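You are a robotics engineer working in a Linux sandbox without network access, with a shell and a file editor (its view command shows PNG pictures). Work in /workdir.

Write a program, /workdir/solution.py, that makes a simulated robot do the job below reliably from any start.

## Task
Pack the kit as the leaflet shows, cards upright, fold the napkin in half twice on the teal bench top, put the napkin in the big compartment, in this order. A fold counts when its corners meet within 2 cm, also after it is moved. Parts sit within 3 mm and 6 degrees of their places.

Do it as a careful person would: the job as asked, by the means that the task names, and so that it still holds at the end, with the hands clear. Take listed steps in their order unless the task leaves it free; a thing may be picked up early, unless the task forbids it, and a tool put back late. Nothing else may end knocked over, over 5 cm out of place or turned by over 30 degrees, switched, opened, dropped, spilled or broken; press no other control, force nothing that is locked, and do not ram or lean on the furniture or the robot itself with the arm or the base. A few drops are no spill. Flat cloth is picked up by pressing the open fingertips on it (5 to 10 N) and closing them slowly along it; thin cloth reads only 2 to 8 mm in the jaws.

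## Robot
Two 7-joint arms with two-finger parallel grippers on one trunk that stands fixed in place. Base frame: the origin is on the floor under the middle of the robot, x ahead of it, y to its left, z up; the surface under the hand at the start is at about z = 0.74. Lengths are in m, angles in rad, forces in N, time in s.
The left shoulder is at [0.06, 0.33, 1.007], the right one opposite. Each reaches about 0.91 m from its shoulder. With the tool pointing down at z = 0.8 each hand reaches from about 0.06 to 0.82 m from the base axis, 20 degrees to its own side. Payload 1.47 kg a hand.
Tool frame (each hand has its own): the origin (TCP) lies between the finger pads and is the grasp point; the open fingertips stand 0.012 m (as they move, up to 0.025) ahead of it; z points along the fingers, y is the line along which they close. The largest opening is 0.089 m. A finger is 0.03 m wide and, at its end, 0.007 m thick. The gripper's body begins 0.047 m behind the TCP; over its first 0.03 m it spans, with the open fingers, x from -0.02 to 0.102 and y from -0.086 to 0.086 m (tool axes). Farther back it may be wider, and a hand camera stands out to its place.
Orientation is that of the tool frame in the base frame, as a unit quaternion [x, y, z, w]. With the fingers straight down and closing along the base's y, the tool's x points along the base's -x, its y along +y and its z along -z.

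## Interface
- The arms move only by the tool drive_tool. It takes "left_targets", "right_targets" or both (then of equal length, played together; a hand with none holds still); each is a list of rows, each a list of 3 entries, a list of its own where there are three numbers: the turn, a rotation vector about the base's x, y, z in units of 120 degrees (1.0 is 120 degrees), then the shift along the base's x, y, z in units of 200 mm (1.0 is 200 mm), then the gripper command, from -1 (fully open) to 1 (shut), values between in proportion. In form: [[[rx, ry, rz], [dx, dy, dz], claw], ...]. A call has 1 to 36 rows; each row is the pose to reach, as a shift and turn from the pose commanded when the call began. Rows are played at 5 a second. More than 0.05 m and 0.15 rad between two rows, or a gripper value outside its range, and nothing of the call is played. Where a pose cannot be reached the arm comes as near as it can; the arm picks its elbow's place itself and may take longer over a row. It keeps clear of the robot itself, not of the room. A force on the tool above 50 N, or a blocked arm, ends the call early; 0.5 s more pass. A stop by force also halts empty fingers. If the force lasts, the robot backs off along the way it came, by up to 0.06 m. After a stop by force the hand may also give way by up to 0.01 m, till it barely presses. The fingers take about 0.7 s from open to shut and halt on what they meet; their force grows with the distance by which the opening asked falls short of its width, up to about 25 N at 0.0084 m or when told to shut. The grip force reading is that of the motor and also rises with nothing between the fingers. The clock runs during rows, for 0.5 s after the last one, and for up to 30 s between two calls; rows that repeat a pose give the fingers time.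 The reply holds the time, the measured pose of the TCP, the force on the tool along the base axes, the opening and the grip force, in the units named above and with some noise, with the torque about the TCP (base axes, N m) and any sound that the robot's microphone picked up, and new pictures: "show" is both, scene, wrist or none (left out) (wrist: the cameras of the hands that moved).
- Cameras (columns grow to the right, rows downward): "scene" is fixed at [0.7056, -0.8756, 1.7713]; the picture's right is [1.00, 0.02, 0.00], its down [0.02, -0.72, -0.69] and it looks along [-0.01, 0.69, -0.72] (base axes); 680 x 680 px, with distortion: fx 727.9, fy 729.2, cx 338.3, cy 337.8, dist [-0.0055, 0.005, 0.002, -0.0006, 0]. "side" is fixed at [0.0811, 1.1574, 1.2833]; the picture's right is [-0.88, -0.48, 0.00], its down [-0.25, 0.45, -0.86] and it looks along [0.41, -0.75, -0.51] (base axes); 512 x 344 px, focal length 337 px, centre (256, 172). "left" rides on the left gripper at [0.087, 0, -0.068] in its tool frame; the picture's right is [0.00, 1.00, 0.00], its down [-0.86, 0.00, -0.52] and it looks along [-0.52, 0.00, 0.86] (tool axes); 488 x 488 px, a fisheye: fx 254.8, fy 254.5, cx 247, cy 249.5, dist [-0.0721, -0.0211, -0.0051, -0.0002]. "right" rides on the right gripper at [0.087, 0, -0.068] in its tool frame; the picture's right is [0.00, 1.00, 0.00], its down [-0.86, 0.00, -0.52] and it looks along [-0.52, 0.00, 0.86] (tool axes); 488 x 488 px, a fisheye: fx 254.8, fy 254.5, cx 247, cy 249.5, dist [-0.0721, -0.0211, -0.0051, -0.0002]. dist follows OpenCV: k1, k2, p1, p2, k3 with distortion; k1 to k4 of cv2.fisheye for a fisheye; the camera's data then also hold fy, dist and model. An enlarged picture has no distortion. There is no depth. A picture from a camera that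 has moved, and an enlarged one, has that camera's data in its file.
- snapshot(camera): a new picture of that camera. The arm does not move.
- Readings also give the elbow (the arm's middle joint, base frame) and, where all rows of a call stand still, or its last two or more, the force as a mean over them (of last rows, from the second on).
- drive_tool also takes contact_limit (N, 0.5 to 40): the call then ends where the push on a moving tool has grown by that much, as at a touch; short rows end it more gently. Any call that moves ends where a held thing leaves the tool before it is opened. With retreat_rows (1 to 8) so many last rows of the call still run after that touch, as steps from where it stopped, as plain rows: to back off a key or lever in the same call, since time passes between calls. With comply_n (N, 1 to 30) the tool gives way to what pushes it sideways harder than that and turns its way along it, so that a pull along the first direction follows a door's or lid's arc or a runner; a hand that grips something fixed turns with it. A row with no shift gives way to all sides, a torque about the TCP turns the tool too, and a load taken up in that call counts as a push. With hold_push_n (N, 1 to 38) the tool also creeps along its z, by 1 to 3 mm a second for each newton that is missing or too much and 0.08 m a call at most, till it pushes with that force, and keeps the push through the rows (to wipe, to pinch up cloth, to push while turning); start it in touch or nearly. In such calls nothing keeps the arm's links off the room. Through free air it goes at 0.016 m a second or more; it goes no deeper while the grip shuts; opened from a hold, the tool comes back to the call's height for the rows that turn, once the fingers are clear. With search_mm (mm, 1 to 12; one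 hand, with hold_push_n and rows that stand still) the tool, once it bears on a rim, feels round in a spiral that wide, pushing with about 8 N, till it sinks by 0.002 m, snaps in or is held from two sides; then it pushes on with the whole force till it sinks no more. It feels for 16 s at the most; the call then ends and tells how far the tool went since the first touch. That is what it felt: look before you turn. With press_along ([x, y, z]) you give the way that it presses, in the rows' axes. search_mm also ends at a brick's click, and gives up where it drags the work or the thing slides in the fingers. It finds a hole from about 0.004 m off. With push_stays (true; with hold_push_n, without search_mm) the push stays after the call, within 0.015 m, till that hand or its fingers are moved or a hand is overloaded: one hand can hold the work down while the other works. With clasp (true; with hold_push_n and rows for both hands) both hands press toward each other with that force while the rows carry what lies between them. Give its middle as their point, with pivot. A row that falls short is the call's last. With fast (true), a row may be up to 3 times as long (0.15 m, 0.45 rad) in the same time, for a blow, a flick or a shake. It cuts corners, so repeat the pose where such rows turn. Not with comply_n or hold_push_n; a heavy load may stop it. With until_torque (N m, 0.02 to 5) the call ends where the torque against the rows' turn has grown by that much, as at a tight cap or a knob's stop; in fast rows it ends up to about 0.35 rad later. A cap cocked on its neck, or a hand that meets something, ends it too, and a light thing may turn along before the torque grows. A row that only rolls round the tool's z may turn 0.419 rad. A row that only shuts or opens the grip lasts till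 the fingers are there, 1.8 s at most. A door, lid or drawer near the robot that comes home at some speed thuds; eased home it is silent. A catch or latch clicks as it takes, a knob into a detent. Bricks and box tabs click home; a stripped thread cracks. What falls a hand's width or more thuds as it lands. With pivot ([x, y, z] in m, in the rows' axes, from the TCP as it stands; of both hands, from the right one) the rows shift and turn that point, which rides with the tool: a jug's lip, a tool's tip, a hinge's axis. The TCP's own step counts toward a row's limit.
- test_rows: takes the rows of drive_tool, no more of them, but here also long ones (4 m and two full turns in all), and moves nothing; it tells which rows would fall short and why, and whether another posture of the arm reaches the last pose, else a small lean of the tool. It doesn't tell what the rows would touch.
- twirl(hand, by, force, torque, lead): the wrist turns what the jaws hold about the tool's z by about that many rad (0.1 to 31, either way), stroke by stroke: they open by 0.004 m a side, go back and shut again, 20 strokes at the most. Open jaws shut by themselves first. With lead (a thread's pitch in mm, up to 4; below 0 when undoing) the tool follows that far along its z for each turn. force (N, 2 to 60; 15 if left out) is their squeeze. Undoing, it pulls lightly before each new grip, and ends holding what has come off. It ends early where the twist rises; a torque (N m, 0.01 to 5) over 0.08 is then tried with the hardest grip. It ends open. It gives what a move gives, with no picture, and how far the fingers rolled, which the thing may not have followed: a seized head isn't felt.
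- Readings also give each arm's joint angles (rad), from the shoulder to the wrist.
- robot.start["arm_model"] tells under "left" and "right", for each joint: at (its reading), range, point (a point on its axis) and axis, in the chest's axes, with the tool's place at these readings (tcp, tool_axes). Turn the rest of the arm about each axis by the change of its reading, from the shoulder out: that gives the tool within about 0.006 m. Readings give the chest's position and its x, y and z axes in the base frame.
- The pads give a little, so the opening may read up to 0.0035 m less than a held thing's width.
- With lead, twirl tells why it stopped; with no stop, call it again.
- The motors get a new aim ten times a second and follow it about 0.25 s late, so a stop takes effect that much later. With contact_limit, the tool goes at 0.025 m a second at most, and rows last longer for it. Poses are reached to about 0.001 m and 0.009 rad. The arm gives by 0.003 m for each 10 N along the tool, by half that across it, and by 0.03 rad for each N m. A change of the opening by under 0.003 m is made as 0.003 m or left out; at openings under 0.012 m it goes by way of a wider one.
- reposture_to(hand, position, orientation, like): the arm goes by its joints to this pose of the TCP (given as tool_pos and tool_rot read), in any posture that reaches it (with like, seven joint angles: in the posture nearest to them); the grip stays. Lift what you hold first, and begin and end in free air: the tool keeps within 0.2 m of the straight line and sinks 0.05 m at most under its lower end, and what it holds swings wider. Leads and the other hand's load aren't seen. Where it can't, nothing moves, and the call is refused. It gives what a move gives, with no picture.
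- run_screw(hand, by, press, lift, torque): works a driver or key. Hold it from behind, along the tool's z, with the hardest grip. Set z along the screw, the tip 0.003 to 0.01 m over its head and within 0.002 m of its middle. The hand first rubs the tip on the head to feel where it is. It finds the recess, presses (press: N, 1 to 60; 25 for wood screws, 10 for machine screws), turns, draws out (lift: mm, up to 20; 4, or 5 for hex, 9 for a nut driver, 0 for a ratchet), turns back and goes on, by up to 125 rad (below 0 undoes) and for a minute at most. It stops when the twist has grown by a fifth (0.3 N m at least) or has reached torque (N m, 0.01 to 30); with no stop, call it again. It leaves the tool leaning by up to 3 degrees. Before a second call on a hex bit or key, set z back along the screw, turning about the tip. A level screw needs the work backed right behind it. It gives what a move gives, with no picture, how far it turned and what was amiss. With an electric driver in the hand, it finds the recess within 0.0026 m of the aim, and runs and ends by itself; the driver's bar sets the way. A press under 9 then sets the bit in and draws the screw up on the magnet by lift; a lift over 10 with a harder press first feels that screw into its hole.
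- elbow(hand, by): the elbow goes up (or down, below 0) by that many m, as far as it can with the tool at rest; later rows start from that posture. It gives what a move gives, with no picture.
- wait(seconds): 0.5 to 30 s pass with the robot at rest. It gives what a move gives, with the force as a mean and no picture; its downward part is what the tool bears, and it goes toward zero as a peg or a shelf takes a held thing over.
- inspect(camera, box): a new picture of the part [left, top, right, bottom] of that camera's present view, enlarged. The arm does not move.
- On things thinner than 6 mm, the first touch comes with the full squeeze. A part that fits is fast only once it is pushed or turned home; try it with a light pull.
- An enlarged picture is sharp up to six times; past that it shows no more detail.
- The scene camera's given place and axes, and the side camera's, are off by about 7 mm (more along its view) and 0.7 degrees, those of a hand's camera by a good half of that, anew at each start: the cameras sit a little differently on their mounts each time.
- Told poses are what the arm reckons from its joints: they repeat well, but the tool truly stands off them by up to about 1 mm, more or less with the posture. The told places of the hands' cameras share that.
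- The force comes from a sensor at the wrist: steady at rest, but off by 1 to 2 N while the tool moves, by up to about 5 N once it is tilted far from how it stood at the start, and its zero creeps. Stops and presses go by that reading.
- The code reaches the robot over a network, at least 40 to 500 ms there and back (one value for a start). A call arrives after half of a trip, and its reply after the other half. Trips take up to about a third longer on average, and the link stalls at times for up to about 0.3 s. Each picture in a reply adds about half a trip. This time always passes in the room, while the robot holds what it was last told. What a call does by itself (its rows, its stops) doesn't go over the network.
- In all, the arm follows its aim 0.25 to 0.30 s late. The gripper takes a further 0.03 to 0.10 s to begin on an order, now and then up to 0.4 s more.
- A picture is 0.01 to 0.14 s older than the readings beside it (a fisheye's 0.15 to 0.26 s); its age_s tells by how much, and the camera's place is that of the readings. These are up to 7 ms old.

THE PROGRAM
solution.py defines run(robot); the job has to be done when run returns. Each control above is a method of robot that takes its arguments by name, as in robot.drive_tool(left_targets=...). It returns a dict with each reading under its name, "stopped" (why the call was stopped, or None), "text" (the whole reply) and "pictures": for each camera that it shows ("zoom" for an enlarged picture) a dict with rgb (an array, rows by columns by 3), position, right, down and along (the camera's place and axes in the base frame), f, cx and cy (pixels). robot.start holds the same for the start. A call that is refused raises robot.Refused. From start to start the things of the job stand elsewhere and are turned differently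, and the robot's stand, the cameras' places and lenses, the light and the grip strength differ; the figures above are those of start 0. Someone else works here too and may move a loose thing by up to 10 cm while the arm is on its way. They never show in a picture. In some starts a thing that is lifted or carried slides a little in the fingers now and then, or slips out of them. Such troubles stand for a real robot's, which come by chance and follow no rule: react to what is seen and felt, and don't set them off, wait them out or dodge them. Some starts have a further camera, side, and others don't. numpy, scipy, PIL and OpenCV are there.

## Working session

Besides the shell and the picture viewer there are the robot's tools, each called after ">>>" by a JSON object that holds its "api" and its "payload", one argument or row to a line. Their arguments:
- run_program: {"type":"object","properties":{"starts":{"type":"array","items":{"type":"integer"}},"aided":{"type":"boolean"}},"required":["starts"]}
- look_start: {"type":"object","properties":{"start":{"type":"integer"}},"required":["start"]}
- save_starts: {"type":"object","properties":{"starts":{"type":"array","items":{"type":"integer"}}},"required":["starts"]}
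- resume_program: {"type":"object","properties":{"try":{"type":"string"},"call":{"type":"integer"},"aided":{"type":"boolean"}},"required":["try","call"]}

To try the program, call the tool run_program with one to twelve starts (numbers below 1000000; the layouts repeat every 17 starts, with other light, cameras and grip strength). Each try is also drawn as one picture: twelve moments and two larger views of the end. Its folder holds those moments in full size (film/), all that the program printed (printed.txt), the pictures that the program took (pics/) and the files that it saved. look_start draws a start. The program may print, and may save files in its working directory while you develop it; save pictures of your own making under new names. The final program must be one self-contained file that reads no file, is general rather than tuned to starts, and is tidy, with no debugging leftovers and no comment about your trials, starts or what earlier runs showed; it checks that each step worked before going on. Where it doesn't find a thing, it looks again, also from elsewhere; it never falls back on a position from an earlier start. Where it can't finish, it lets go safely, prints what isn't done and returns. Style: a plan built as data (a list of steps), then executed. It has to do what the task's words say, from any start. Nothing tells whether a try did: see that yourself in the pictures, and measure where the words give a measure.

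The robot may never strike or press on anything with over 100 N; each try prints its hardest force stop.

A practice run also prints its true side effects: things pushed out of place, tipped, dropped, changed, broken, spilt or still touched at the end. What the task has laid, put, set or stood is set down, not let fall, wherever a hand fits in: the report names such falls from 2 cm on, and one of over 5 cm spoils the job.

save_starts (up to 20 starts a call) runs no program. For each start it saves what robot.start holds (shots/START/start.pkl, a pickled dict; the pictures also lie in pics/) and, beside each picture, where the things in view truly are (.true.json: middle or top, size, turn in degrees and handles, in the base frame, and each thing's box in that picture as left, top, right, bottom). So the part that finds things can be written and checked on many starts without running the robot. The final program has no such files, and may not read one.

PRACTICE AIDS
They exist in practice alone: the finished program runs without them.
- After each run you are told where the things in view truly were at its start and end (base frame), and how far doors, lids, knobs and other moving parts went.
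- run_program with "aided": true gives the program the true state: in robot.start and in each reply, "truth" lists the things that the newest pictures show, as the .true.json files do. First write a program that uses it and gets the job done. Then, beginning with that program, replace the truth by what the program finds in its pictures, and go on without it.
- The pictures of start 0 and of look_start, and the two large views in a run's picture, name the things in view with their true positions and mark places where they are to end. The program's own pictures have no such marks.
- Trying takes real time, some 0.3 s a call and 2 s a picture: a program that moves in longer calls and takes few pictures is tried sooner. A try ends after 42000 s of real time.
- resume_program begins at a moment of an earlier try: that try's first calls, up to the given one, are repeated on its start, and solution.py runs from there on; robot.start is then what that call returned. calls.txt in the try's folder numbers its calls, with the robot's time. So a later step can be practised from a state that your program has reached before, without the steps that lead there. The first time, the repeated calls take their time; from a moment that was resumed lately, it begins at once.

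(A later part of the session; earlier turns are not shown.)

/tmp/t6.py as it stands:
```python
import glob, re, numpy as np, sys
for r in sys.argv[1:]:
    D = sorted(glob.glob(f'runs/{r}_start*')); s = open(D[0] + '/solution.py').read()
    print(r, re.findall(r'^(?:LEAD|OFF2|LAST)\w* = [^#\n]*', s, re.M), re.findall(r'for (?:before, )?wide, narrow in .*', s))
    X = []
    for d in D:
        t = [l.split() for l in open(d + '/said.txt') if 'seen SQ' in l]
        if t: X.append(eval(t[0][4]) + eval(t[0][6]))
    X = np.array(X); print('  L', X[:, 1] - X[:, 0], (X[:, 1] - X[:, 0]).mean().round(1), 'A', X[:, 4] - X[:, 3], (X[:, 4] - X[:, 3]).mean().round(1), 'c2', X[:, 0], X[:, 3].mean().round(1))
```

```bash
cd /workdir && cat dev/p0_base.py dev/p1_hand.py
```

```text
from functools import cached_property

import cv2
import numpy as np
from scipy.spatial.transform import Rotation

HANDS = ('left', 'right')
BENCH = 0.74
MM = 0.001
UP = np.array([0.0, 0.0, 1.0])
EYE = np.array([0.087, 0.0, -0.068])      # the hand camera in the tool frame
GAZE = np.array([-0.516, 0.0, 0.857])     # its line of sight
OPEN = 0.0887
CRUISE = BENCH + 0.2                      # the TCP's least height on its way
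rad = np.radians
norm = np.linalg.norm


class Trouble(Exception):
    """A step that cannot be finished."""


class Slipped(Trouble):
    """What was held has left the fingers."""


class Moved(Trouble):
    """A thing is no longer where it was seen."""


# ---------------------------------------------------------------- geometry

def turn(vector):
    return cv2.Rodrigues(np.array(vector, float))[0]


def turn_of(matrix):
    return Rotation.from_matrix(matrix).as_rotvec()


def wrap(angle, period=2 * np.pi):
    return (angle + period / 2) % period - period / 2


def heading(angle):
    return np.array([np.cos(angle), np.sin(angle), 0.0])


def bearing(vector):
    return np.arctan2(vector[1], vector[0])


def unit(vectors):
    return vectors / (norm(vectors, axis=-1, keepdims=True) + 1e-12)


class Pose:
    """A place and an attitude; pose @ other chains two, pose(points) maps points."""

    def __init__(self, p=(0, 0, 0), R=np.eye(3)):
        self.p, self.R = np.array(p, float), np.array(R, float)

    def __matmul__(self, other):
        return Pose(self(other.p), self.R @ other.R)

    def __call__(self, points):
        return np.asarray(points, float) @ self.R.T + self.p

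    def __add__(self, shift):
        return Pose(self.p + shift, self.R)

    def inv(self):
        return Pose(-self.p @ self.R, self.R.T)

    def nudged(self, x):
        """Shifted by x[:3] and turned by x[3:], both in its own axes."""
        return self @ Pose(x[:3], turn(x[3:6]))

    def at_height(self, z):
        return Pose([self.p[0], self.p[1], z], self.R)

    def toward(self, other, share):
        return Pose(self.p + share * (other.p - self.p), turn(share * turn_of(other.R @ self.R.T)) @ self.R)

    def gap(self, other):
        return norm(other.p - self.p), norm(turn_of(other.R @ self.R.T))

    @property
    def yaw(self):
        return bearing(self.R[:, 0])

    @property
    def stands(self):
        return self.R[2, 2] > 0.9


def upright(p, yaw=0.0):
    return Pose(p, turn([0, 0, yaw]))


def tool(p, yaw, tilt=0.0):
    """A tool pose: the camera stands out toward yaw, and the fingers lean that way by tilt."""
    return Pose(p, turn([0, 0, yaw]) @ turn([0, -tilt, 0]) @ np.diag([1.0, -1.0, -1.0]))


def viewpoint(target, yaw, tilt, distance):
    """The tool pose whose camera looks straight at the target."""
    R = tool(target, yaw, tilt).R
    return Pose(np.asarray(target) - R @ (GAZE * distance + EYE), R)


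def overhead(target, yaw, height, tilt=0.17):
    """The tool pose whose camera stands straight over the target."""
    R = tool(target, yaw, tilt).R
    return Pose(np.asarray(target) + height * UP - R @ EYE, R)


def corners(low, high):
    return np.array([[x, y, z] for x in (low[0], high[0]) for y in (low[1], high[1]) for z in (low[2], high[2])])


# ---------------------------------------------------------------- cameras

class View:
    """A picture, its lens, and the poses of the camera and of the hand that took it."""

    def __init__(self, data, hand=None, tcp=None, width=OPEN):
        self.rgb = data['rgb']
        u, _, vt = np.linalg.svd(np.array([data['right'], data['down'], data['along']], float).T)
        self.told = self.eye = Pose(data['position'], u @ vt)
        self.f = np.array([data['f'], data.get('fy', data['f'])])
        self.c = np.array([data['cx'], data['cy']]) - 0.5
        self.model, self.k = data.get('model'), data.get('dist')
        self.hand, self.tcp, self.width = hand, tcp, width

    def bend(self, angle):
        a2 = angle * angle
        return angle * (1 + a2 * (self.k[0] + a2 * (self.k[1] + a2 * (self.k[2] + a2 * self.k[3]))))

    def project(self, points, eye=None):
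        eye = eye or self.eye
        local = (np.asarray(points, float) - eye.p) @ eye.R
        xy, z = local[..., :2], local[..., 2:]
        if self.model == 'fisheye':
            r = norm(xy, axis=-1, keepdims=True) + 1e-12
            return xy / r * self.bend(np.minimum(np.arctan2(r, z), 1.35)) * self.f + self.c
        return xy / np.maximum(z, 1e-4) * self.f + self.c

    def inside(self, pixels, margin=3):
        ok = (pixels.min(-1) > margin) & (pixels[..., 0] < self.rgb.shape[1] - 1 - margin)
        ok &= pixels[..., 1] < self.rgb.shape[0] - 1 - margin
        return ok & (norm(pixels - self.c, axis=-1) < 236 - margin) if self.model == 'fisheye' else ok


def sample(image, pixels):
    """The image's values at an array of pixel positions."""
    flat = np.clip(pixels, -9, 9000).reshape(-1, 2).astype(np.float32)
    count = len(flat)
    flat = np.concatenate([flat, np.zeros((-count % 1024 or 1024, 2), np.float32)]).reshape(-1, 1024, 2)
    values = cv2.remap(image, flat, None, cv2.INTER_LINEAR)
    return values.reshape(-1, *image.shape[2:])[:count].reshape(*pixels.shape[:-1], *image.shape[2:])


# ---------------------------------------------------------------- arms

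class Linkage:
    """The joints of one arm, to tell which poses it reaches and in which posture."""

    def __init__(self, model, chest):
        self.zero = np.array(model['at'])
        self.limits = np.array(model['range'])
        self.points = chest(model['point'])
        self.axes = unit(np.array(model['axis'])) @ chest.R.T
        self.tcp = chest @ Pose(model['tcp'], np.array(model['tool_axes']).T)
        self.shoulder = self.points[0]

    def forward(self, joints):
        """The tool's pose, and the points and axes of the joints."""
        R, p, points, axes = np.eye(3), np.zeros(3), [], []
        for point, axis, angle in zip(self.points, self.axes, joints - self.zero):
            points.append(R @ point + p)
            axes.append(R @ axis)
            R = R @ turn(axis * angle)
            p = points[-1] - R @ point
        return Pose(p, R) @ self.tcp, np.array(points), np.array(axes)

    def spare(self, pose):
        """How much reach is left at this pose, with the wrist on the shoulder's side."""
        way = self.shoulder - pose([0, 0, -0.247])
        along = way @ pose.R[:, 2]
        return 0.649 - np.hypot(along, norm(way - along * pose.R[:, 2]) - 0.076)

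    def azimuth(self, point):
        return bearing(np.asarray(point) - self.shoulder)

    def eased(self, pose, spare=0.015):
        """The pose, leaning about the fingertips away from the shoulder as far as the reach needs."""
        tips, leaning = pose([0, 0, 0.023]), pose
        axis = heading(self.azimuth(pose.p) - np.pi / 2)
        for angle in np.arange(0.01, 0.9, 0.01):
            if self.spare(leaning) >= spare:
                break
            leaning = Pose(tips, turn(angle * axis)) @ (pose + -tips)
        return leaning

    def swing(self, pose):
        """How far the hand is turned from pointing its camera away from the shoulder."""
        return wrap(pose.yaw - self.azimuth(pose.p))

    def posture(self, pose):
        """Joint angles for the pose with the elbow up and the wrist unflipped, or None."""
        start = self.azimuth(pose.p)
        joints = np.array([start * self.axes[0, 2], 0.2, 0, 1.6, 0, 1.2, -self.swing(pose)])
        weights = np.array([1, 1, 0.6, 1, 0.6, 1, 1.5])
        for step in range(70):
            now, points, axes = self.forward(joints)
            error = np.concatenate([pose.p - now.p, 0.3 * turn_of(pose.R @ now.R.T)])
            if step > 35 and norm(error) < 1e-4:
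                inside = (joints > self.limits[:, 0] + 0.12) & (joints < self.limits[:, 1] - 0.12)
                return joints if inside.all() else None
            J = np.vstack([np.cross(axes, now.p - points).T, 0.3 * axes.T]) * weights
            inverse = J.T @ np.linalg.inv(J @ J.T + 2e-4 * np.eye(6))
            wish = -0.3 * joints * [0, 0, 1, 0, 1, 0, 0] * (step < 35)
            change = weights * (inverse @ (error - J @ wish) + wish)
            joints = joints + change * min(1, 0.3 / (abs(change).max() + 1e-9))
        return None


def claw_for(width):
    return float(np.clip(1 - 2 * width / 0.0893, -1, 1))


def easing(count):
    shares = np.arange(1, count + 1) / count
    return shares - 0.2 * np.sin(2 * np.pi * shares) / (2 * np.pi)


def between(start, goals, pace, arm=0.2):
    """Poses from start through the goals, at most pace apart, easing in and out of each leg."""
    poses = []
    for goal in goals:
        length, angle = start.gap(goal)
        count = int(np.ceil(1.2 * max(length / pace, angle / min(0.14, pace / arm), 1e-6)))
        poses += [start.toward(goal, share) for share in easing(count)]
        start = goal
    return poses


def row(start, pose, claw):
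    return [(turn_of(pose.R @ start.R.T) / rad(120)).tolist(), ((pose.p - start.p) / 0.2).tolist(), float(claw)]


class Hand:
    """One arm with its gripper and camera."""

    def __init__(self, rig, name):
        start = rig.robot.start
        self.rig, self.robot, self.name = rig, rig.robot, name
        chest = Pose(start['chest position'], np.array(start['chest axes']).T)
        self.arm = Linkage(start['arm_model'][name], chest)
        self.side = 1 if name == 'left' else -1
        self.rest = tool([0.4, 0.6 * self.side, 1.05], 0.6 * self.side, 0.1)
        self.claw = -1.0
        self.lens = View(start['pictures'][name])
        self.mount = self.pose.inv() @ self.lens.told
        self.fix = np.zeros(6)

    def read(self, what):
        return np.array(self.rig.reading[f'{self.name}_{what}'])

    @property
    def pose(self):
        return Pose(self.read('tool_pos'), Rotation.from_quat(self.read('tool_rot')).as_matrix())

    @property
    def width(self):
        return float(self.read('gripper_width'))

    def play(self, poses, claws=None, **options):
        return self.rig.play({self: poses}, {self: claws} if claws is not None else {}, **options)

    def move(self, *goals, pace=0.045, hold=0, **options):
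        return self.play(between(self.pose, goals, pace) + [goals[-1]] * hold, **options)

    def route(self, goal, height=CRUISE):
        """Three stations to the goal: up clear of the bench, half way round, and over the goal."""
        first, last = (pose.at_height(max(pose.p[2], height)) for pose in (self.pose, goal))
        half = first.toward(last, 0.5)
        swings = self.arm.swing(first), self.arm.swing(last)
        if abs(swings[0] - swings[1]) > 2:
            half = tool(half.p, self.arm.azimuth(half.p) + np.mean(swings))
        return [self.arm.eased(pose) for pose in (first, half, last)]

    def travel(self, stations, pace=0.045):
        """Goes through the stations in short legs, and undoes any twist that the upper arm gathers on the way."""
        for station in stations:
            start = self.pose
            count = int(start.gap(station)[0] / 0.22) + 1
            for k in range(count):
                pose = self.arm.eased(start.toward(station, (k + 1) / count))
                stopped = self.move(pose, pace=pace)
                if self.wound and 'left the tool' not in (stopped or ''):
                    stopped = self.unwind(pose)
                if stopped and 'out of reach' not in stopped:
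                    return stopped
        return stopped

    def go(self, goal, hold=0):
        """Takes the empty hand to the goal over the tops of things."""
        self.travel(self.route(goal))
        return self.move(goal, hold=hold)

    @property
    def wound(self):
        joints = self.read('joint angles')
        return abs(joints[2]) > (1.0 if joints[1] < 0.3 else 1.6) or abs(joints[4]) > 2.1

    def unwind(self, goal):
        """Rises, takes a plain posture well over the goal, and comes down on it."""
        high = self.arm.eased(goal.at_height(max(goal.p[2], BENCH + 0.27)))
        self.move(self.arm.eased(self.pose.at_height(high.p[2])))
        before = self.read('joint angles')
        ok = self.reposture(high)
        say(' UNWIND', self.name, ok, np.degrees(before).round(), np.degrees(self.read('joint angles')).round())
        return self.move(high, goal)

    def grip(self, width):
        """Sets the opening; a width of 0 squeezes with the full force."""
        return self.rig.grip([self], width)

    def reposture(self, pose):
        joints = self.arm.posture(pose)
        if joints is None:
            return False
        try:
            self.rig.note(self.robot.reposture_to(
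                hand=self.name, position=pose.p.tolist(), like=joints.tolist(),
                orientation=Rotation.from_matrix(pose.R).as_quat().tolist()))
        except self.robot.Refused:
            return False
        return True

    def park(self):
        if self.pose.gap(self.rest)[0] > 0.02:
            self.go(self.rest)

    def look(self, points=None, pad=5):
        """A new picture from this hand: the whole fisheye, or enlarged round the points."""
        if points is None:
            data = self.rig.note(self.robot.snapshot(camera=self.name))['pictures'][self.name]
        else:
            pixels = self.lens.project(points, (self.pose @ self.mount).nudged(self.fix))
            middle = np.clip((pixels.min(0) + pixels.max(0)) / 2, 60, 428)
            half = np.clip(np.ptp(pixels, axis=0).max() / 2 + pad, 30, 150)
            box = np.clip([middle - half, middle + half], 0, 488).ravel().astype(int).tolist()
            data = self.rig.note(self.robot.inspect(camera=self.name, box=box))['pictures']['zoom']
        view = View(data, self, None, self.width)
        view.tcp = view.told @ self.mount.inv()
        view.eye = view.told.nudged(self.fix)
        return view


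class Rig:
    """The robot with its latest readings."""

    def __init__(self, robot):
        self.robot, self.reading = robot, dict(robot.start)
        self.left, self.right = self.hands = [Hand(self, name) for name in HANDS]

    def other(self, hand):
        return self.left if hand is self.right else self.right

    def note(self, reply):
        self.reading.update(reply)
        return reply

    def play(self, paths, claws, **options):
        """Drives each hand through its poses, one a row; tells why that ended early, if it did."""
        starts = {hand: hand.pose for hand in paths}
        steps = {hand: [(starts[hand], hand.claw)] for hand in paths}
        for k, poses in enumerate(zip(*paths.values())):
            gaps = np.array([steps[hand][-1][0].gap(pose) for hand, pose in zip(paths, poses)])
            count = int((gaps / [0.049, 0.147]).max()) + 1
            for hand, pose in zip(paths, poses):
                last, claw = steps[hand][-1][0], claws[hand][k] if hand in claws else hand.claw
                steps[hand] += [(last.toward(pose, (j + 1) / count), claw) for j in range(count)]
        for first in range(1, max(map(len, steps.values())), 36):
            rows = {}
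            for hand in paths:
                part = steps[hand][first:first + 36]
                rows[hand.name + '_targets'] = [row(starts[hand], pose, claw) for pose, claw in part]
                starts[hand], hand.claw = part[-1]
            reply = self.note(self.robot.drive_tool(**rows, **options))
            short = [str(value) for key, value in reply.items() if 'out of reach' in key]
            if reply['stopped'] or short:
                return reply['stopped'] or 'out of reach: ' + short[0]
        return None

    def move(self, goals, pace=0.045, hold=0, **options):
        """Moves the hands together, each through its own list of goals."""
        paths = {hand: [hand.pose] for hand in goals}
        for leg in zip(*goals.values()):
            count = max(len(between(paths[hand][-1], [goal], pace)) for hand, goal in zip(goals, leg))
            for hand, goal in zip(goals, leg):
                paths[hand] += [paths[hand][-1].toward(goal, share) for share in easing(count)]
        return self.play({hand: path[1:] + path[-1:] * hold for hand, path in paths.items()}, {}, **options)

    def go(self, goals, hold=0):
        """Takes the hands to their goals over the tops of things."""
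        return self.move({hand: hand.route(goal) + [goal] for hand, goal in goals.items()}, hold=hold)

    def grip(self, hands, width, rows=2):
        return self.play({hand: [hand.pose] * rows for hand in hands}, {hand: [claw_for(width)] * rows for hand in hands})

    def carry(self, grips, frames):
        """Takes the hands along with a moving frame, in which grips gives their poses."""
        return self.play({hand: [hand.arm.eased(frame @ grip) for frame in frames] for hand, grip in grips.items()}, {})

    def wake(self):
        for hand in self.hands:
            hand.reposture(hand.rest)

    def withdraw(self):
        """Sets down whatever the hands still hold, lets go of it, and parks them."""
        holding = [hand for hand in self.hands if hand.claw > 0.95 and hand.width > 0.001]
        if holding:
            drop = min(hand.pose.p[2] for hand in holding) - BENCH - 0.03
            self.move({hand: [hand.pose + -max(drop, 0.001) * UP] for hand in holding}, pace=0.006, contact_limit=4)
        for hand in holding:
            hand.grip(min(hand.width + 0.012, OPEN))
        for hand in self.hands:
            hand.park()
```

```bash
cd /workdir && cat dev/p7_napkin.py dev/p9_job.py dev/dbg.py dev/pk.py dev/full.py dev/fast.py dev/nap_only.py dev/sq.py; python3 /tmp/t6.py 083 085 088 089 092 093
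```

```text
# ---------------------------------------------------------------- the napkin

CHECK = 0.023                                # from one red stripe to the next


class Cloth:
    """The napkin's outline, the height that it lies at over the bench, and the picture that shows it."""

    def __init__(self, outline, height, view):
        self.outline, self.height, self.view = outline, height, view
        middle, _, angle = cv2.minAreaRect((outline[:, :2] / MM).astype(np.float32))
        self.frame = upright([middle[0] * MM, middle[1] * MM, BENCH], rad(angle))

    def facing(self, angle):
        """Its frame, with x along the side nearest to this heading."""
        return upright(self.frame.p, angle + wrap(self.frame.yaw - angle, np.pi / 2))

    def corners(self, angle):
        """Its corners in that frame's order: back right, front right, front left, back left."""
        local = self.facing(angle).inv()(self.outline)
        return np.array([self.outline[np.argsort(local @ [x, y, 0])[-2:]].mean(0)
                         for x, y in ((-1, -1), (1, -1), (1, 1), (-1, 1))])

    def sides(self, angle):
        """The lengths of its two sides along the heading, and of the two across it."""
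        points = self.corners(angle)
        return norm(points - np.roll(points, -1, 0), axis=1)[[0, 2, 1, 3]].reshape(2, 2)

    def line(self, angle, share, inset):
        """Two points inset from its edges on a line along the heading, at this share of its width from the right."""
        points = self.corners(angle)
        back, front = points[:2] + share * (points[:1:-1] - points[:2])
        frame = upright((back + front) / 2, bearing(front - back))
        x, y, _ = frame.inv()(self.outline).T
        near = (abs(y) < 0.015) & (abs(x) > 0.35 * norm(front - back))
        ends = [np.median(x[near & (x * side > 0)]) if (near & (x * side > 0)).any()
                else side * norm(front - back) / 2 for side in (-1, 1)]
        return frame([[ends[0] + inset, 0, 0], [ends[1] - inset, 0, 0]])

    def first_stripe(self, angle, share):
        """How far from the back end of that line the top layer's check has a red stripe, give or take whole checks."""
        back, front = self.line(angle, share, 0)
        x, y = np.meshgrid(np.arange(40, 120) * CHECK / 40, np.linspace(-CHECK, CHECK, 21) / 2)
        points = upright(back, bearing(front - back))(np.stack([x, y, np.full_like(x, self.height)], -1))
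        redness = sample(tones(self.view), self.view.project(points))[..., 0]
        return np.angle((redness * np.exp(2j * np.pi * x / CHECK)).sum()) * CHECK / (2 * np.pi)

    def lies_in(self, view):
        """Tells if the picture has no bench top inside this outline and no red check just outside it."""
        chart = Chart([view], self.frame.p - 0.26, self.frame.p + 0.26)
        (tone, seen), = chart.seen(self.height)
        cells = ((self.outline - chart.grid[0, 0])[:, 1::-1] / chart.cell).round().astype(np.int32)
        inside = cv2.fillPoly(np.zeros(seen.shape, np.uint8), [cells], 1)
        seen = seen & (norm(chart.grid - view.eye.p, axis=-1) < 0.35)
        bare = seen & (cv2.erode(inside, np.ones((5, 5))) > 0) & (abs(tone[..., :2]).max(-1) < 0.08)
        red = seen & (cv2.dilate(inside, np.ones((7, 7))) < cv2.dilate(inside, np.ones((15, 15)))) & (tone[..., 0] > 0.7)
        say(' lies', int(bare.sum()), int(red.sum()))
        return bare.sum() + 4 * red.sum() < 60


def find_cloth(view, height=0.002):
    """The outline of the red and white check in one picture, or None."""
    def disc(cells):
        return cv2.getStructuringElement(cv2.MORPH_ELLIPSE, (cells, cells))

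    chart = Chart([view], view.eye.p - 0.5, view.eye.p + 0.5, 0.0015)
    (tone, seen), = chart.seen(height)
    plain = seen & (tone[..., 1] > -0.13)
    red = cv2.morphologyEx((plain & (tone[..., 0] > 0.6)).astype(np.uint8), cv2.MORPH_OPEN, disc(3))
    check = cv2.morphologyEx(cv2.morphologyEx(red, cv2.MORPH_CLOSE, disc(25)), cv2.MORPH_OPEN, disc(25))
    if not check.any():
        return None
    white = np.percentile(tone[..., 0][check > 0], 10)
    cloth = (plain & (tone[..., 0] > 0.6 * white)).astype(np.uint8) & cv2.dilate(check, disc(45)) & cv2.dilate(red, disc(33))
    cloth = cv2.morphologyEx(cv2.morphologyEx(cloth, cv2.MORPH_CLOSE, disc(3)), cv2.MORPH_OPEN, np.ones((3, 3)))
    cells = max(cv2.findContours(cloth, cv2.RETR_EXTERNAL, cv2.CHAIN_APPROX_NONE)[0], key=cv2.contourArea)
    if cv2.contourArea(cells) * chart.cell ** 2 < 0.008:
        return None
    return Cloth(chart.grid[cells[:, 0, 1], cells[:, 0, 0]], height + 0.001, view)


def cloth_middle(view):
    """How far aside of the fingers the middle between the strip's ends lies; nan unless both are seen."""
    frame, tone, ends = upright(view.tcp.p, view.tcp.yaw).at_height(BENCH + 0.003), tones(view), []
    lengths = np.arange(0.16, 0.06, -0.0005)
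    for side in (-1, 1):
        lines = [[[x, side * length, 0] for length in lengths] for x in np.linspace(-0.028, -0.01, 7)]
        redness, blueness, _ = sample(tone, view.project(frame(lines))).T
        redness = (redness * (blueness > -0.15)).max(1)
        ends.append(lengths[(redness > 0.25 + np.median(redness[:30]) / 2).argmax()])
    say('  ends', np.array(ends) * 1000)
    return frame.R[:, 1] * ((ends[1] - ends[0]) / 2 if max(ends) < 0.15 else np.nan)


# ---------------------------------------------------------------- the job

def make_plan(rig, packer, folder):
    """The steps of the job: (what it is, action, its arguments)."""
    return [
        ('raise the arms', rig.wake, ()),
        *[(f'calibrate the {name} camera', packer.calibrate, (name,)) for name in HANDS],
        ('find the parts', packer.survey, ()),
        *[(f'pack the {name}', packer.pack, (name,)) for name in packer.parts],
        ('find the napkin', folder.find, ()),
        ('fold the napkin once', folder.fold_first, ()),
        ('fold the napkin again', folder.fold_second, ()),
        ('tighten the second fold', folder.tighten, (0.009,)),
        ('put the napkin in the big compartment', folder.stow, ()),
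        ('smooth it there', folder.smooth, ()),
        ('tighten its fold there', folder.tighten, (0.011,)),
        ('see that it lies in the compartment', folder.confirm_stowed, ()),
        ('take the hands away', rig.withdraw, ()),
    ]


def carry_out(action, arguments):
    """Does one step, and begins it anew if what it needs has been moved."""
    for _ in range(3):
        try:
            return action(*arguments)
        except Moved:
            continue
    return action(*arguments)


def run(robot):
    rig = Rig(robot)
    packer = Packer(rig)
    plan = make_plan(rig, packer, Folder(rig, packer))
    for number, (_, action, arguments) in enumerate(plan):
        try:
            carry_out(action, arguments)
        except (Trouble, robot.Refused) as trouble:
            print(f'Stopped: {trouble}. Not done: ' + '; '.join(name for name, _, _ in plan[number:-1]) + '.')
            rig.withdraw()
            return
    print('The kit is packed, and the napkin lies folded in the big compartment.')


# ---- dev only
import pickle
LOG = []
TAG = ['']
_look = Hand.look
def look(self, *a, **k):
    v = _look(self, *a, **k)
    import sys
    LOG.append(dict(rgb=v.rgb, tag=TAG[0] or sys._getframe(1).f_code.co_name, hand=self.name, told=(v.told.p, v.told.R), tcp=(v.tcp.p, v.tcp.R), f=v.f, c=v.c, model=v.model, k=v.k,
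                    width=v.width, fix=self.fix.copy(), truth=self.rig.reading.get('truth'), joints=self.read('joint angles'), meas=(self.pose.p, self.pose.R), clock=self.rig.reading.get('clock')))
    return v
Hand.look = look
def dump():
    for k in range(0, len(LOG), 35): pickle.dump(LOG[k:k + 35], open(f'log{k // 35:02d}.pkl', 'wb'))
def things(r): return {t['name']: t for t in (r['truth']['things'] if isinstance(r['truth'], dict) else r['truth'])}
np.set_printoptions(precision=4, suppress=True, linewidth=160)
TN={'divider':'box divider','garlic bulb':'garlic bulb','salt pot':'salt pot','vinegar bottle':'vinegar bottle','tamper':'wooden tamper','dill jar':'dill seed jar','mustard jar':'mustard seed jar','chilli jar':'chilli flake jar','peppercorn jar':'peppercorn jar','gift card':'gift card','price ticket':'kit price ticket'}
SAID = []
def say(*a):
    f = lambda v: f'{v:.4f}' if isinstance(v, float) and 0 < abs(v) < 0.01 else f'{v:.2f}' if isinstance(v, float) else np.array2string(v, precision=1, floatmode='fixed', separator=',').replace(' ', '') if isinstance(v, np.ndarray) else str(v)
    SAID.append(f'{len(LOG):3d} ' + ' '.join(map(f, a))); open('said.txt', 'w').write('\n'.join(SAID) + '\n')
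def probe(pk, part, hand, held):
    r = pk.rig.reading
    if hand is None:
        if 'truth' in r and TN[part.name] in things(r): t = things(r)[TN[part.name]]; say('  true-placed', (np.array(t['centre']) - part.pose([0, 0, part.height / 2])) * 1000, 'tilt', t['tilt'])
        return
    LOG[-1]['held'] = (held.p, held.R); LOG[-1]['part'] = part.name
    if 'truth' in r and TN[part.name] in things(r):
        t = things(r)[TN[part.name]]; c = (hand.pose @ held)([0, 0, part.height / 2])
        say('  true-believed', (np.array(t['centre']) - c) * 1000, 'tilt', t['tilt'])

def aftermath(pk):
    rig = pk.rig; rig.note(rig.robot.wait(seconds=2))
    for h in rig.hands: h.look()
    r = rig.note(rig.robot.snapshot(camera='scene')); LOG.append(dict(rgb=r['pictures']['scene']['rgb'], tag='scene'))
_note = Rig.note
def note(self, reply):
    import sys
    f = max(norm(reply.get(h + '_contact_force', [0])) for h in HANDS)
    s = reply.get('stopped')
    if f > 22 or s and 'touch' not in s[:60] and 'contact' not in s[:80]:
        fr, names = sys._getframe(1), []
        while fr and len(names) < 6: names.append(fr.f_code.co_name); fr = fr.f_back
        say('  STOP', round(f), str(s)[:110], '<'.join(names))
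    return _note(self, reply)
Rig.note = note
def describe(s):
    j = s.hand.arm.posture(s.tool); R = s.tool.R
    return f'{s.hand.name[0]} w{s.width*1000:.0f}+{(s.opening-s.width)*1000:.0f} sw{np.degrees(s.hand.arm.swing(s.tool)):.0f} t{np.degrees(np.arcsin(R[2,0])):.0f} r{np.degrees(np.arcsin(R[2,1])):.0f} j' + ','.join(map(str, np.degrees(j[3:]).round().astype(int)))
def C(rig): return np.array(things(rig.reading)['napkin']['own_corners'])
def has(rig): return 'truth' in rig.reading and 'napkin' in things(rig.reading)
def rectify(v, f, w, h, cell=0.0005, z=0.002):
    xs = np.arange(-w / 2, w / 2, cell); ys = np.arange(h / 2, -h / 2, -cell)
    return sample(v.rgb, v.project(f(np.stack([*np.meshgrid(xs, ys), np.full((len(ys), len(xs)), z)], -1))))
def state(rig, tag, along, across=None):
    if not has(rig): return
    c = C(rig); across = -np.cross(UP, along) if across is None else across; ints = lambda v: str((np.array(v) * 1000).round().astype(int).tolist()).replace(' ', '')
    pairs = [norm(c[i] - c[j]) for i in range(4) for j in range(i)]
    if min(pairs) > 0.2: return say(tag, 'open', ints(c[:, :2]))
    if max(pairs) > 0.2:
        a = unit((c[0] + c[3] - c[1] - c[2]) * [1, 1, 0]); b = -UP if tag == 'hang' else np.cross(UP, a)
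        return say(tag, 'STRIP lower-top A', ints([(c[3] - c[0]) @ a, (c[3] - c[0]) @ b]), 'B', ints([(c[2] - c[1]) @ a, (c[2] - c[1]) @ b]))
    d = (c - c[1])[[2, 3, 0]]
    say(tag, 'SQUARE along', ints(d @ along), 'across', ints(d @ across), 'MAX', round(max(pairs) * 1000), things(rig.reading)['napkin']['lies_open'], round(rig.reading['clock']))
def peek(who, tag, what):
    if isinstance(who, Rig):
        if tag in SHOTS:
            h = min(who.hands, key=lambda h: h.pose.p[2] - 0.02 * h.side); TAG[0] = 'p'; h.look(h.pose(corners([0.01, -0.045, -0.01], [0.025, 0.045, 0.045])), pad=5); TAG[0] = ''
        if tag == 'hang' and has(who):
            d = (C(who) - pair_frame(who).p)[[1, 2, 3, 0]] * 1000; say('HANG fwd', (d @ what).round(), 'len', -d[:, 2].round(), 'z', round((pair_frame(who).p[2] - BENCH) * 1000))
        return state(who, tag, -UP if tag == 'hang' else -what, np.cross(UP, what))
    if tag == 'stowed':
        LOG.append(dict(rgb=rectify(what, who.packer.box @ Pose(BAY), 0.24, 0.24), tag='rect')); return state(who.rig, tag, -who.packer.box.R[:, 0])
    f = who.cloth.facing(rad(25)); big = who.cloth.sides(0).max() > 0.2
    LOG.append(dict(rgb=rectify(what, f, 0.38 if big else 0.22, 0.38 if who.cloth.sides(0).min() > 0.2 else 0.22), tag='rect'))
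    x = f.R[:, 0]
    if has(who.rig) and not big:
        d = C(who.rig).mean(0) - f.p; x = max([-f.R[:, 0], f.R[:, 1]], key=lambda a: d @ a - np.cross(UP, a) @ d)
    state(who.rig, tag, x)
def aftermath(rig):
    rig.note(rig.robot.wait(seconds=2))
    r = rig.note(rig.robot.snapshot(camera='scene')); LOG.append(dict(rgb=r['pictures']['scene']['rgb'], tag='scene'))
SKIP = ()
def run(robot):
    rig = Rig(robot); packer = Packer(rig); folder = Folder(rig, packer); failed = False
    try:
        for name, action, arguments in make_plan(rig, packer, folder):
            if name.startswith(SKIP) or failed and name.startswith('pack'): continue
            say('==', name, round(rig.reading['clock']))
            try: carry_out(action, arguments)
            except (Trouble, robot.Refused) as e:
                print('TROUBLE', name, e); say('TROUBLE', e); aftermath(rig); rig.withdraw(); failed = True
                if not name.startswith('pack'): break
            if name.startswith('calibrate'): say('fix', str([(h.fix * 1000).round(3).tolist() for h in rig.hands]), str(packer.box.p.round(4).tolist()), str(round(packer.box.yaw, 4)))
        pass
    finally: dump()

SHOTS = ('tipped', 'pinched', 'ironed', 'landed')
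CAMS = {}
def zoom(rig, point, half=0.16, cam='scene', tag='z'):
    d = rig.robot.snapshot(camera=cam)['pictures'][cam] if cam not in CAMS else CAMS[cam]; CAMS[cam] = d
    v = View(d); px = v.project(np.array(point)); h = half * v.f[0] / norm(np.array(point) - v.eye.p)
    b = np.clip([px - h, px + h], 0, np.array(d['rgb'].shape[1::-1])).ravel().astype(int).tolist()
    try: r = rig.robot.inspect(camera=cam, box=b); LOG.append(dict(rgb=r['pictures']['zoom']['rgb'], tag=tag))
    except rig.robot.Refused: pass
SHOTS = ()
SKIP = ('pack', 'find the parts')
SHOTS = ('gathered', 'pinched', 'leg', 'spread', 'drawn')
import sys, glob, re
for d in sorted(glob.glob(f'runs/{sys.argv[1]}_start*'), key=lambda s: int(s.split('start')[1])):
    L = [l[4:].strip() for l in open(d + '/said.txt')]
    o = []
    for l in L:
        if l.startswith('seen STRIP'): o.append(l[21:].replace(' ', ''))
        if l.startswith('final'): o.append('F' + l[6:])
        if l.startswith('short'): o.append('s' + str(round(float(l[6:]))))
        if l.startswith('drift'): o.append('d' + l[6:])
        if l.startswith('stroke'):
            w = re.findall(r'\(([\d.e-]+), ([\d.]+),', l); t = int(l.split()[-1])
            if float(w[0][0]) < 0.0135: o.append('/'.join(str(round(float(a) * 1000)) + ('w' if float(a) < 0.012 and float(b) < 12 else '') for a, b in w) + (f'({t}s)' if t > 9 else ''))
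        if l.startswith(('seen SQ', 'stowed')):
            x = ' '.join(l.split()[3:9:2] + l.split()[8:9])
            if l.startswith('stowed'): continue
            o.append(x)
        if l.startswith('== put'): o.append('put')
        if l.startswith('TROUBLE'): o.append(l)
    print(d.split('start')[1], ' '.join(o))
083 ['LAST = 0.044'] ['for before, wide, narrow in ((0.016, 0.05, 0.016), (0.016, LAST, 0), (0.006, 0.034, 0)):']
  L [-2 -3 -3 -4 -1 -1 -3  3 -4  0] -1.8 A [15  7  4 14 -2 12  1  4  7  7] 6.9 c2 [14 14  2  3 15 12  7  9 11  8] -5.3
085 ["LEAD = {'left': -0.004, 'right': -0.0015}    ", 'LAST = 0.04'] ['for before, wide, narrow in ((0.016, 0.05, 0.016), (0.016, LAST, 0), (0.006, 0.03, 0)):']
  L [ 6 -3  4  9 -8 16  4] 4.0 A [ -5   9  -6  -8  10 -24  -8] -4.6 c2 [ 9 14 14 14 14  1 10] -5.1
088 ["LEAD = {'left': -0.003, 'right': -0.0015}    "] ['for wide, narrow in ((0.05, 0.016), (0.046, 0)):']
  L [  0  -1  -6 -11   0   1   2 -22] -4.6 A [-1 -5 -6 12  0 -9 -9 14] -0.5 c2 [13  1 13  7 10 13 13 16] -4.9
089 ["LEAD = {'left': -0.0043, 'right': -0.0014}   "] ['for before, wide, narrow in ((0.016, 0.05, 0.016), (0.016, 0.044, 0), (0.006, 0.03, 0)):']
  L [ 9  1  1  2  0  4 15 -2] 3.8 A [ -6  -9  -2  -1  -7   6 -12  -2] -4.1 c2 [14  6 10  8  7 11 -1 18] -5.0
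092 ["LEAD = {'left': -0.0043, 'right': -0.0014}   "] ['for before, wide, narrow in ((0.016, 0.05, 0.016), (0.016, 0.044, 0), (0.006, 0.03, 0)):']
  L [17  1  0  6 11  0  4  4] 5.4 A [-13   1  -1  -2 -12   3 -14  -2] -5.0 c2 [11  1  8 11 14  1 11 12] -4.4
093 ["LEAD = {'left': -0.0024, 'right': -0.0008}   "] ['for before, wide, narrow in ((0.016, 0.05, 0.016), (0.016, 0.044, 0), (0.006, 0.03, 0)):']
  L [  1 -10  -5 -14  -6  -2  -9  -2] -5.9 A [ 0 10  4 18 -4 -8  7  4] 3.9 c2 [11 14  9 14  7  8  9 15] -6.8
```

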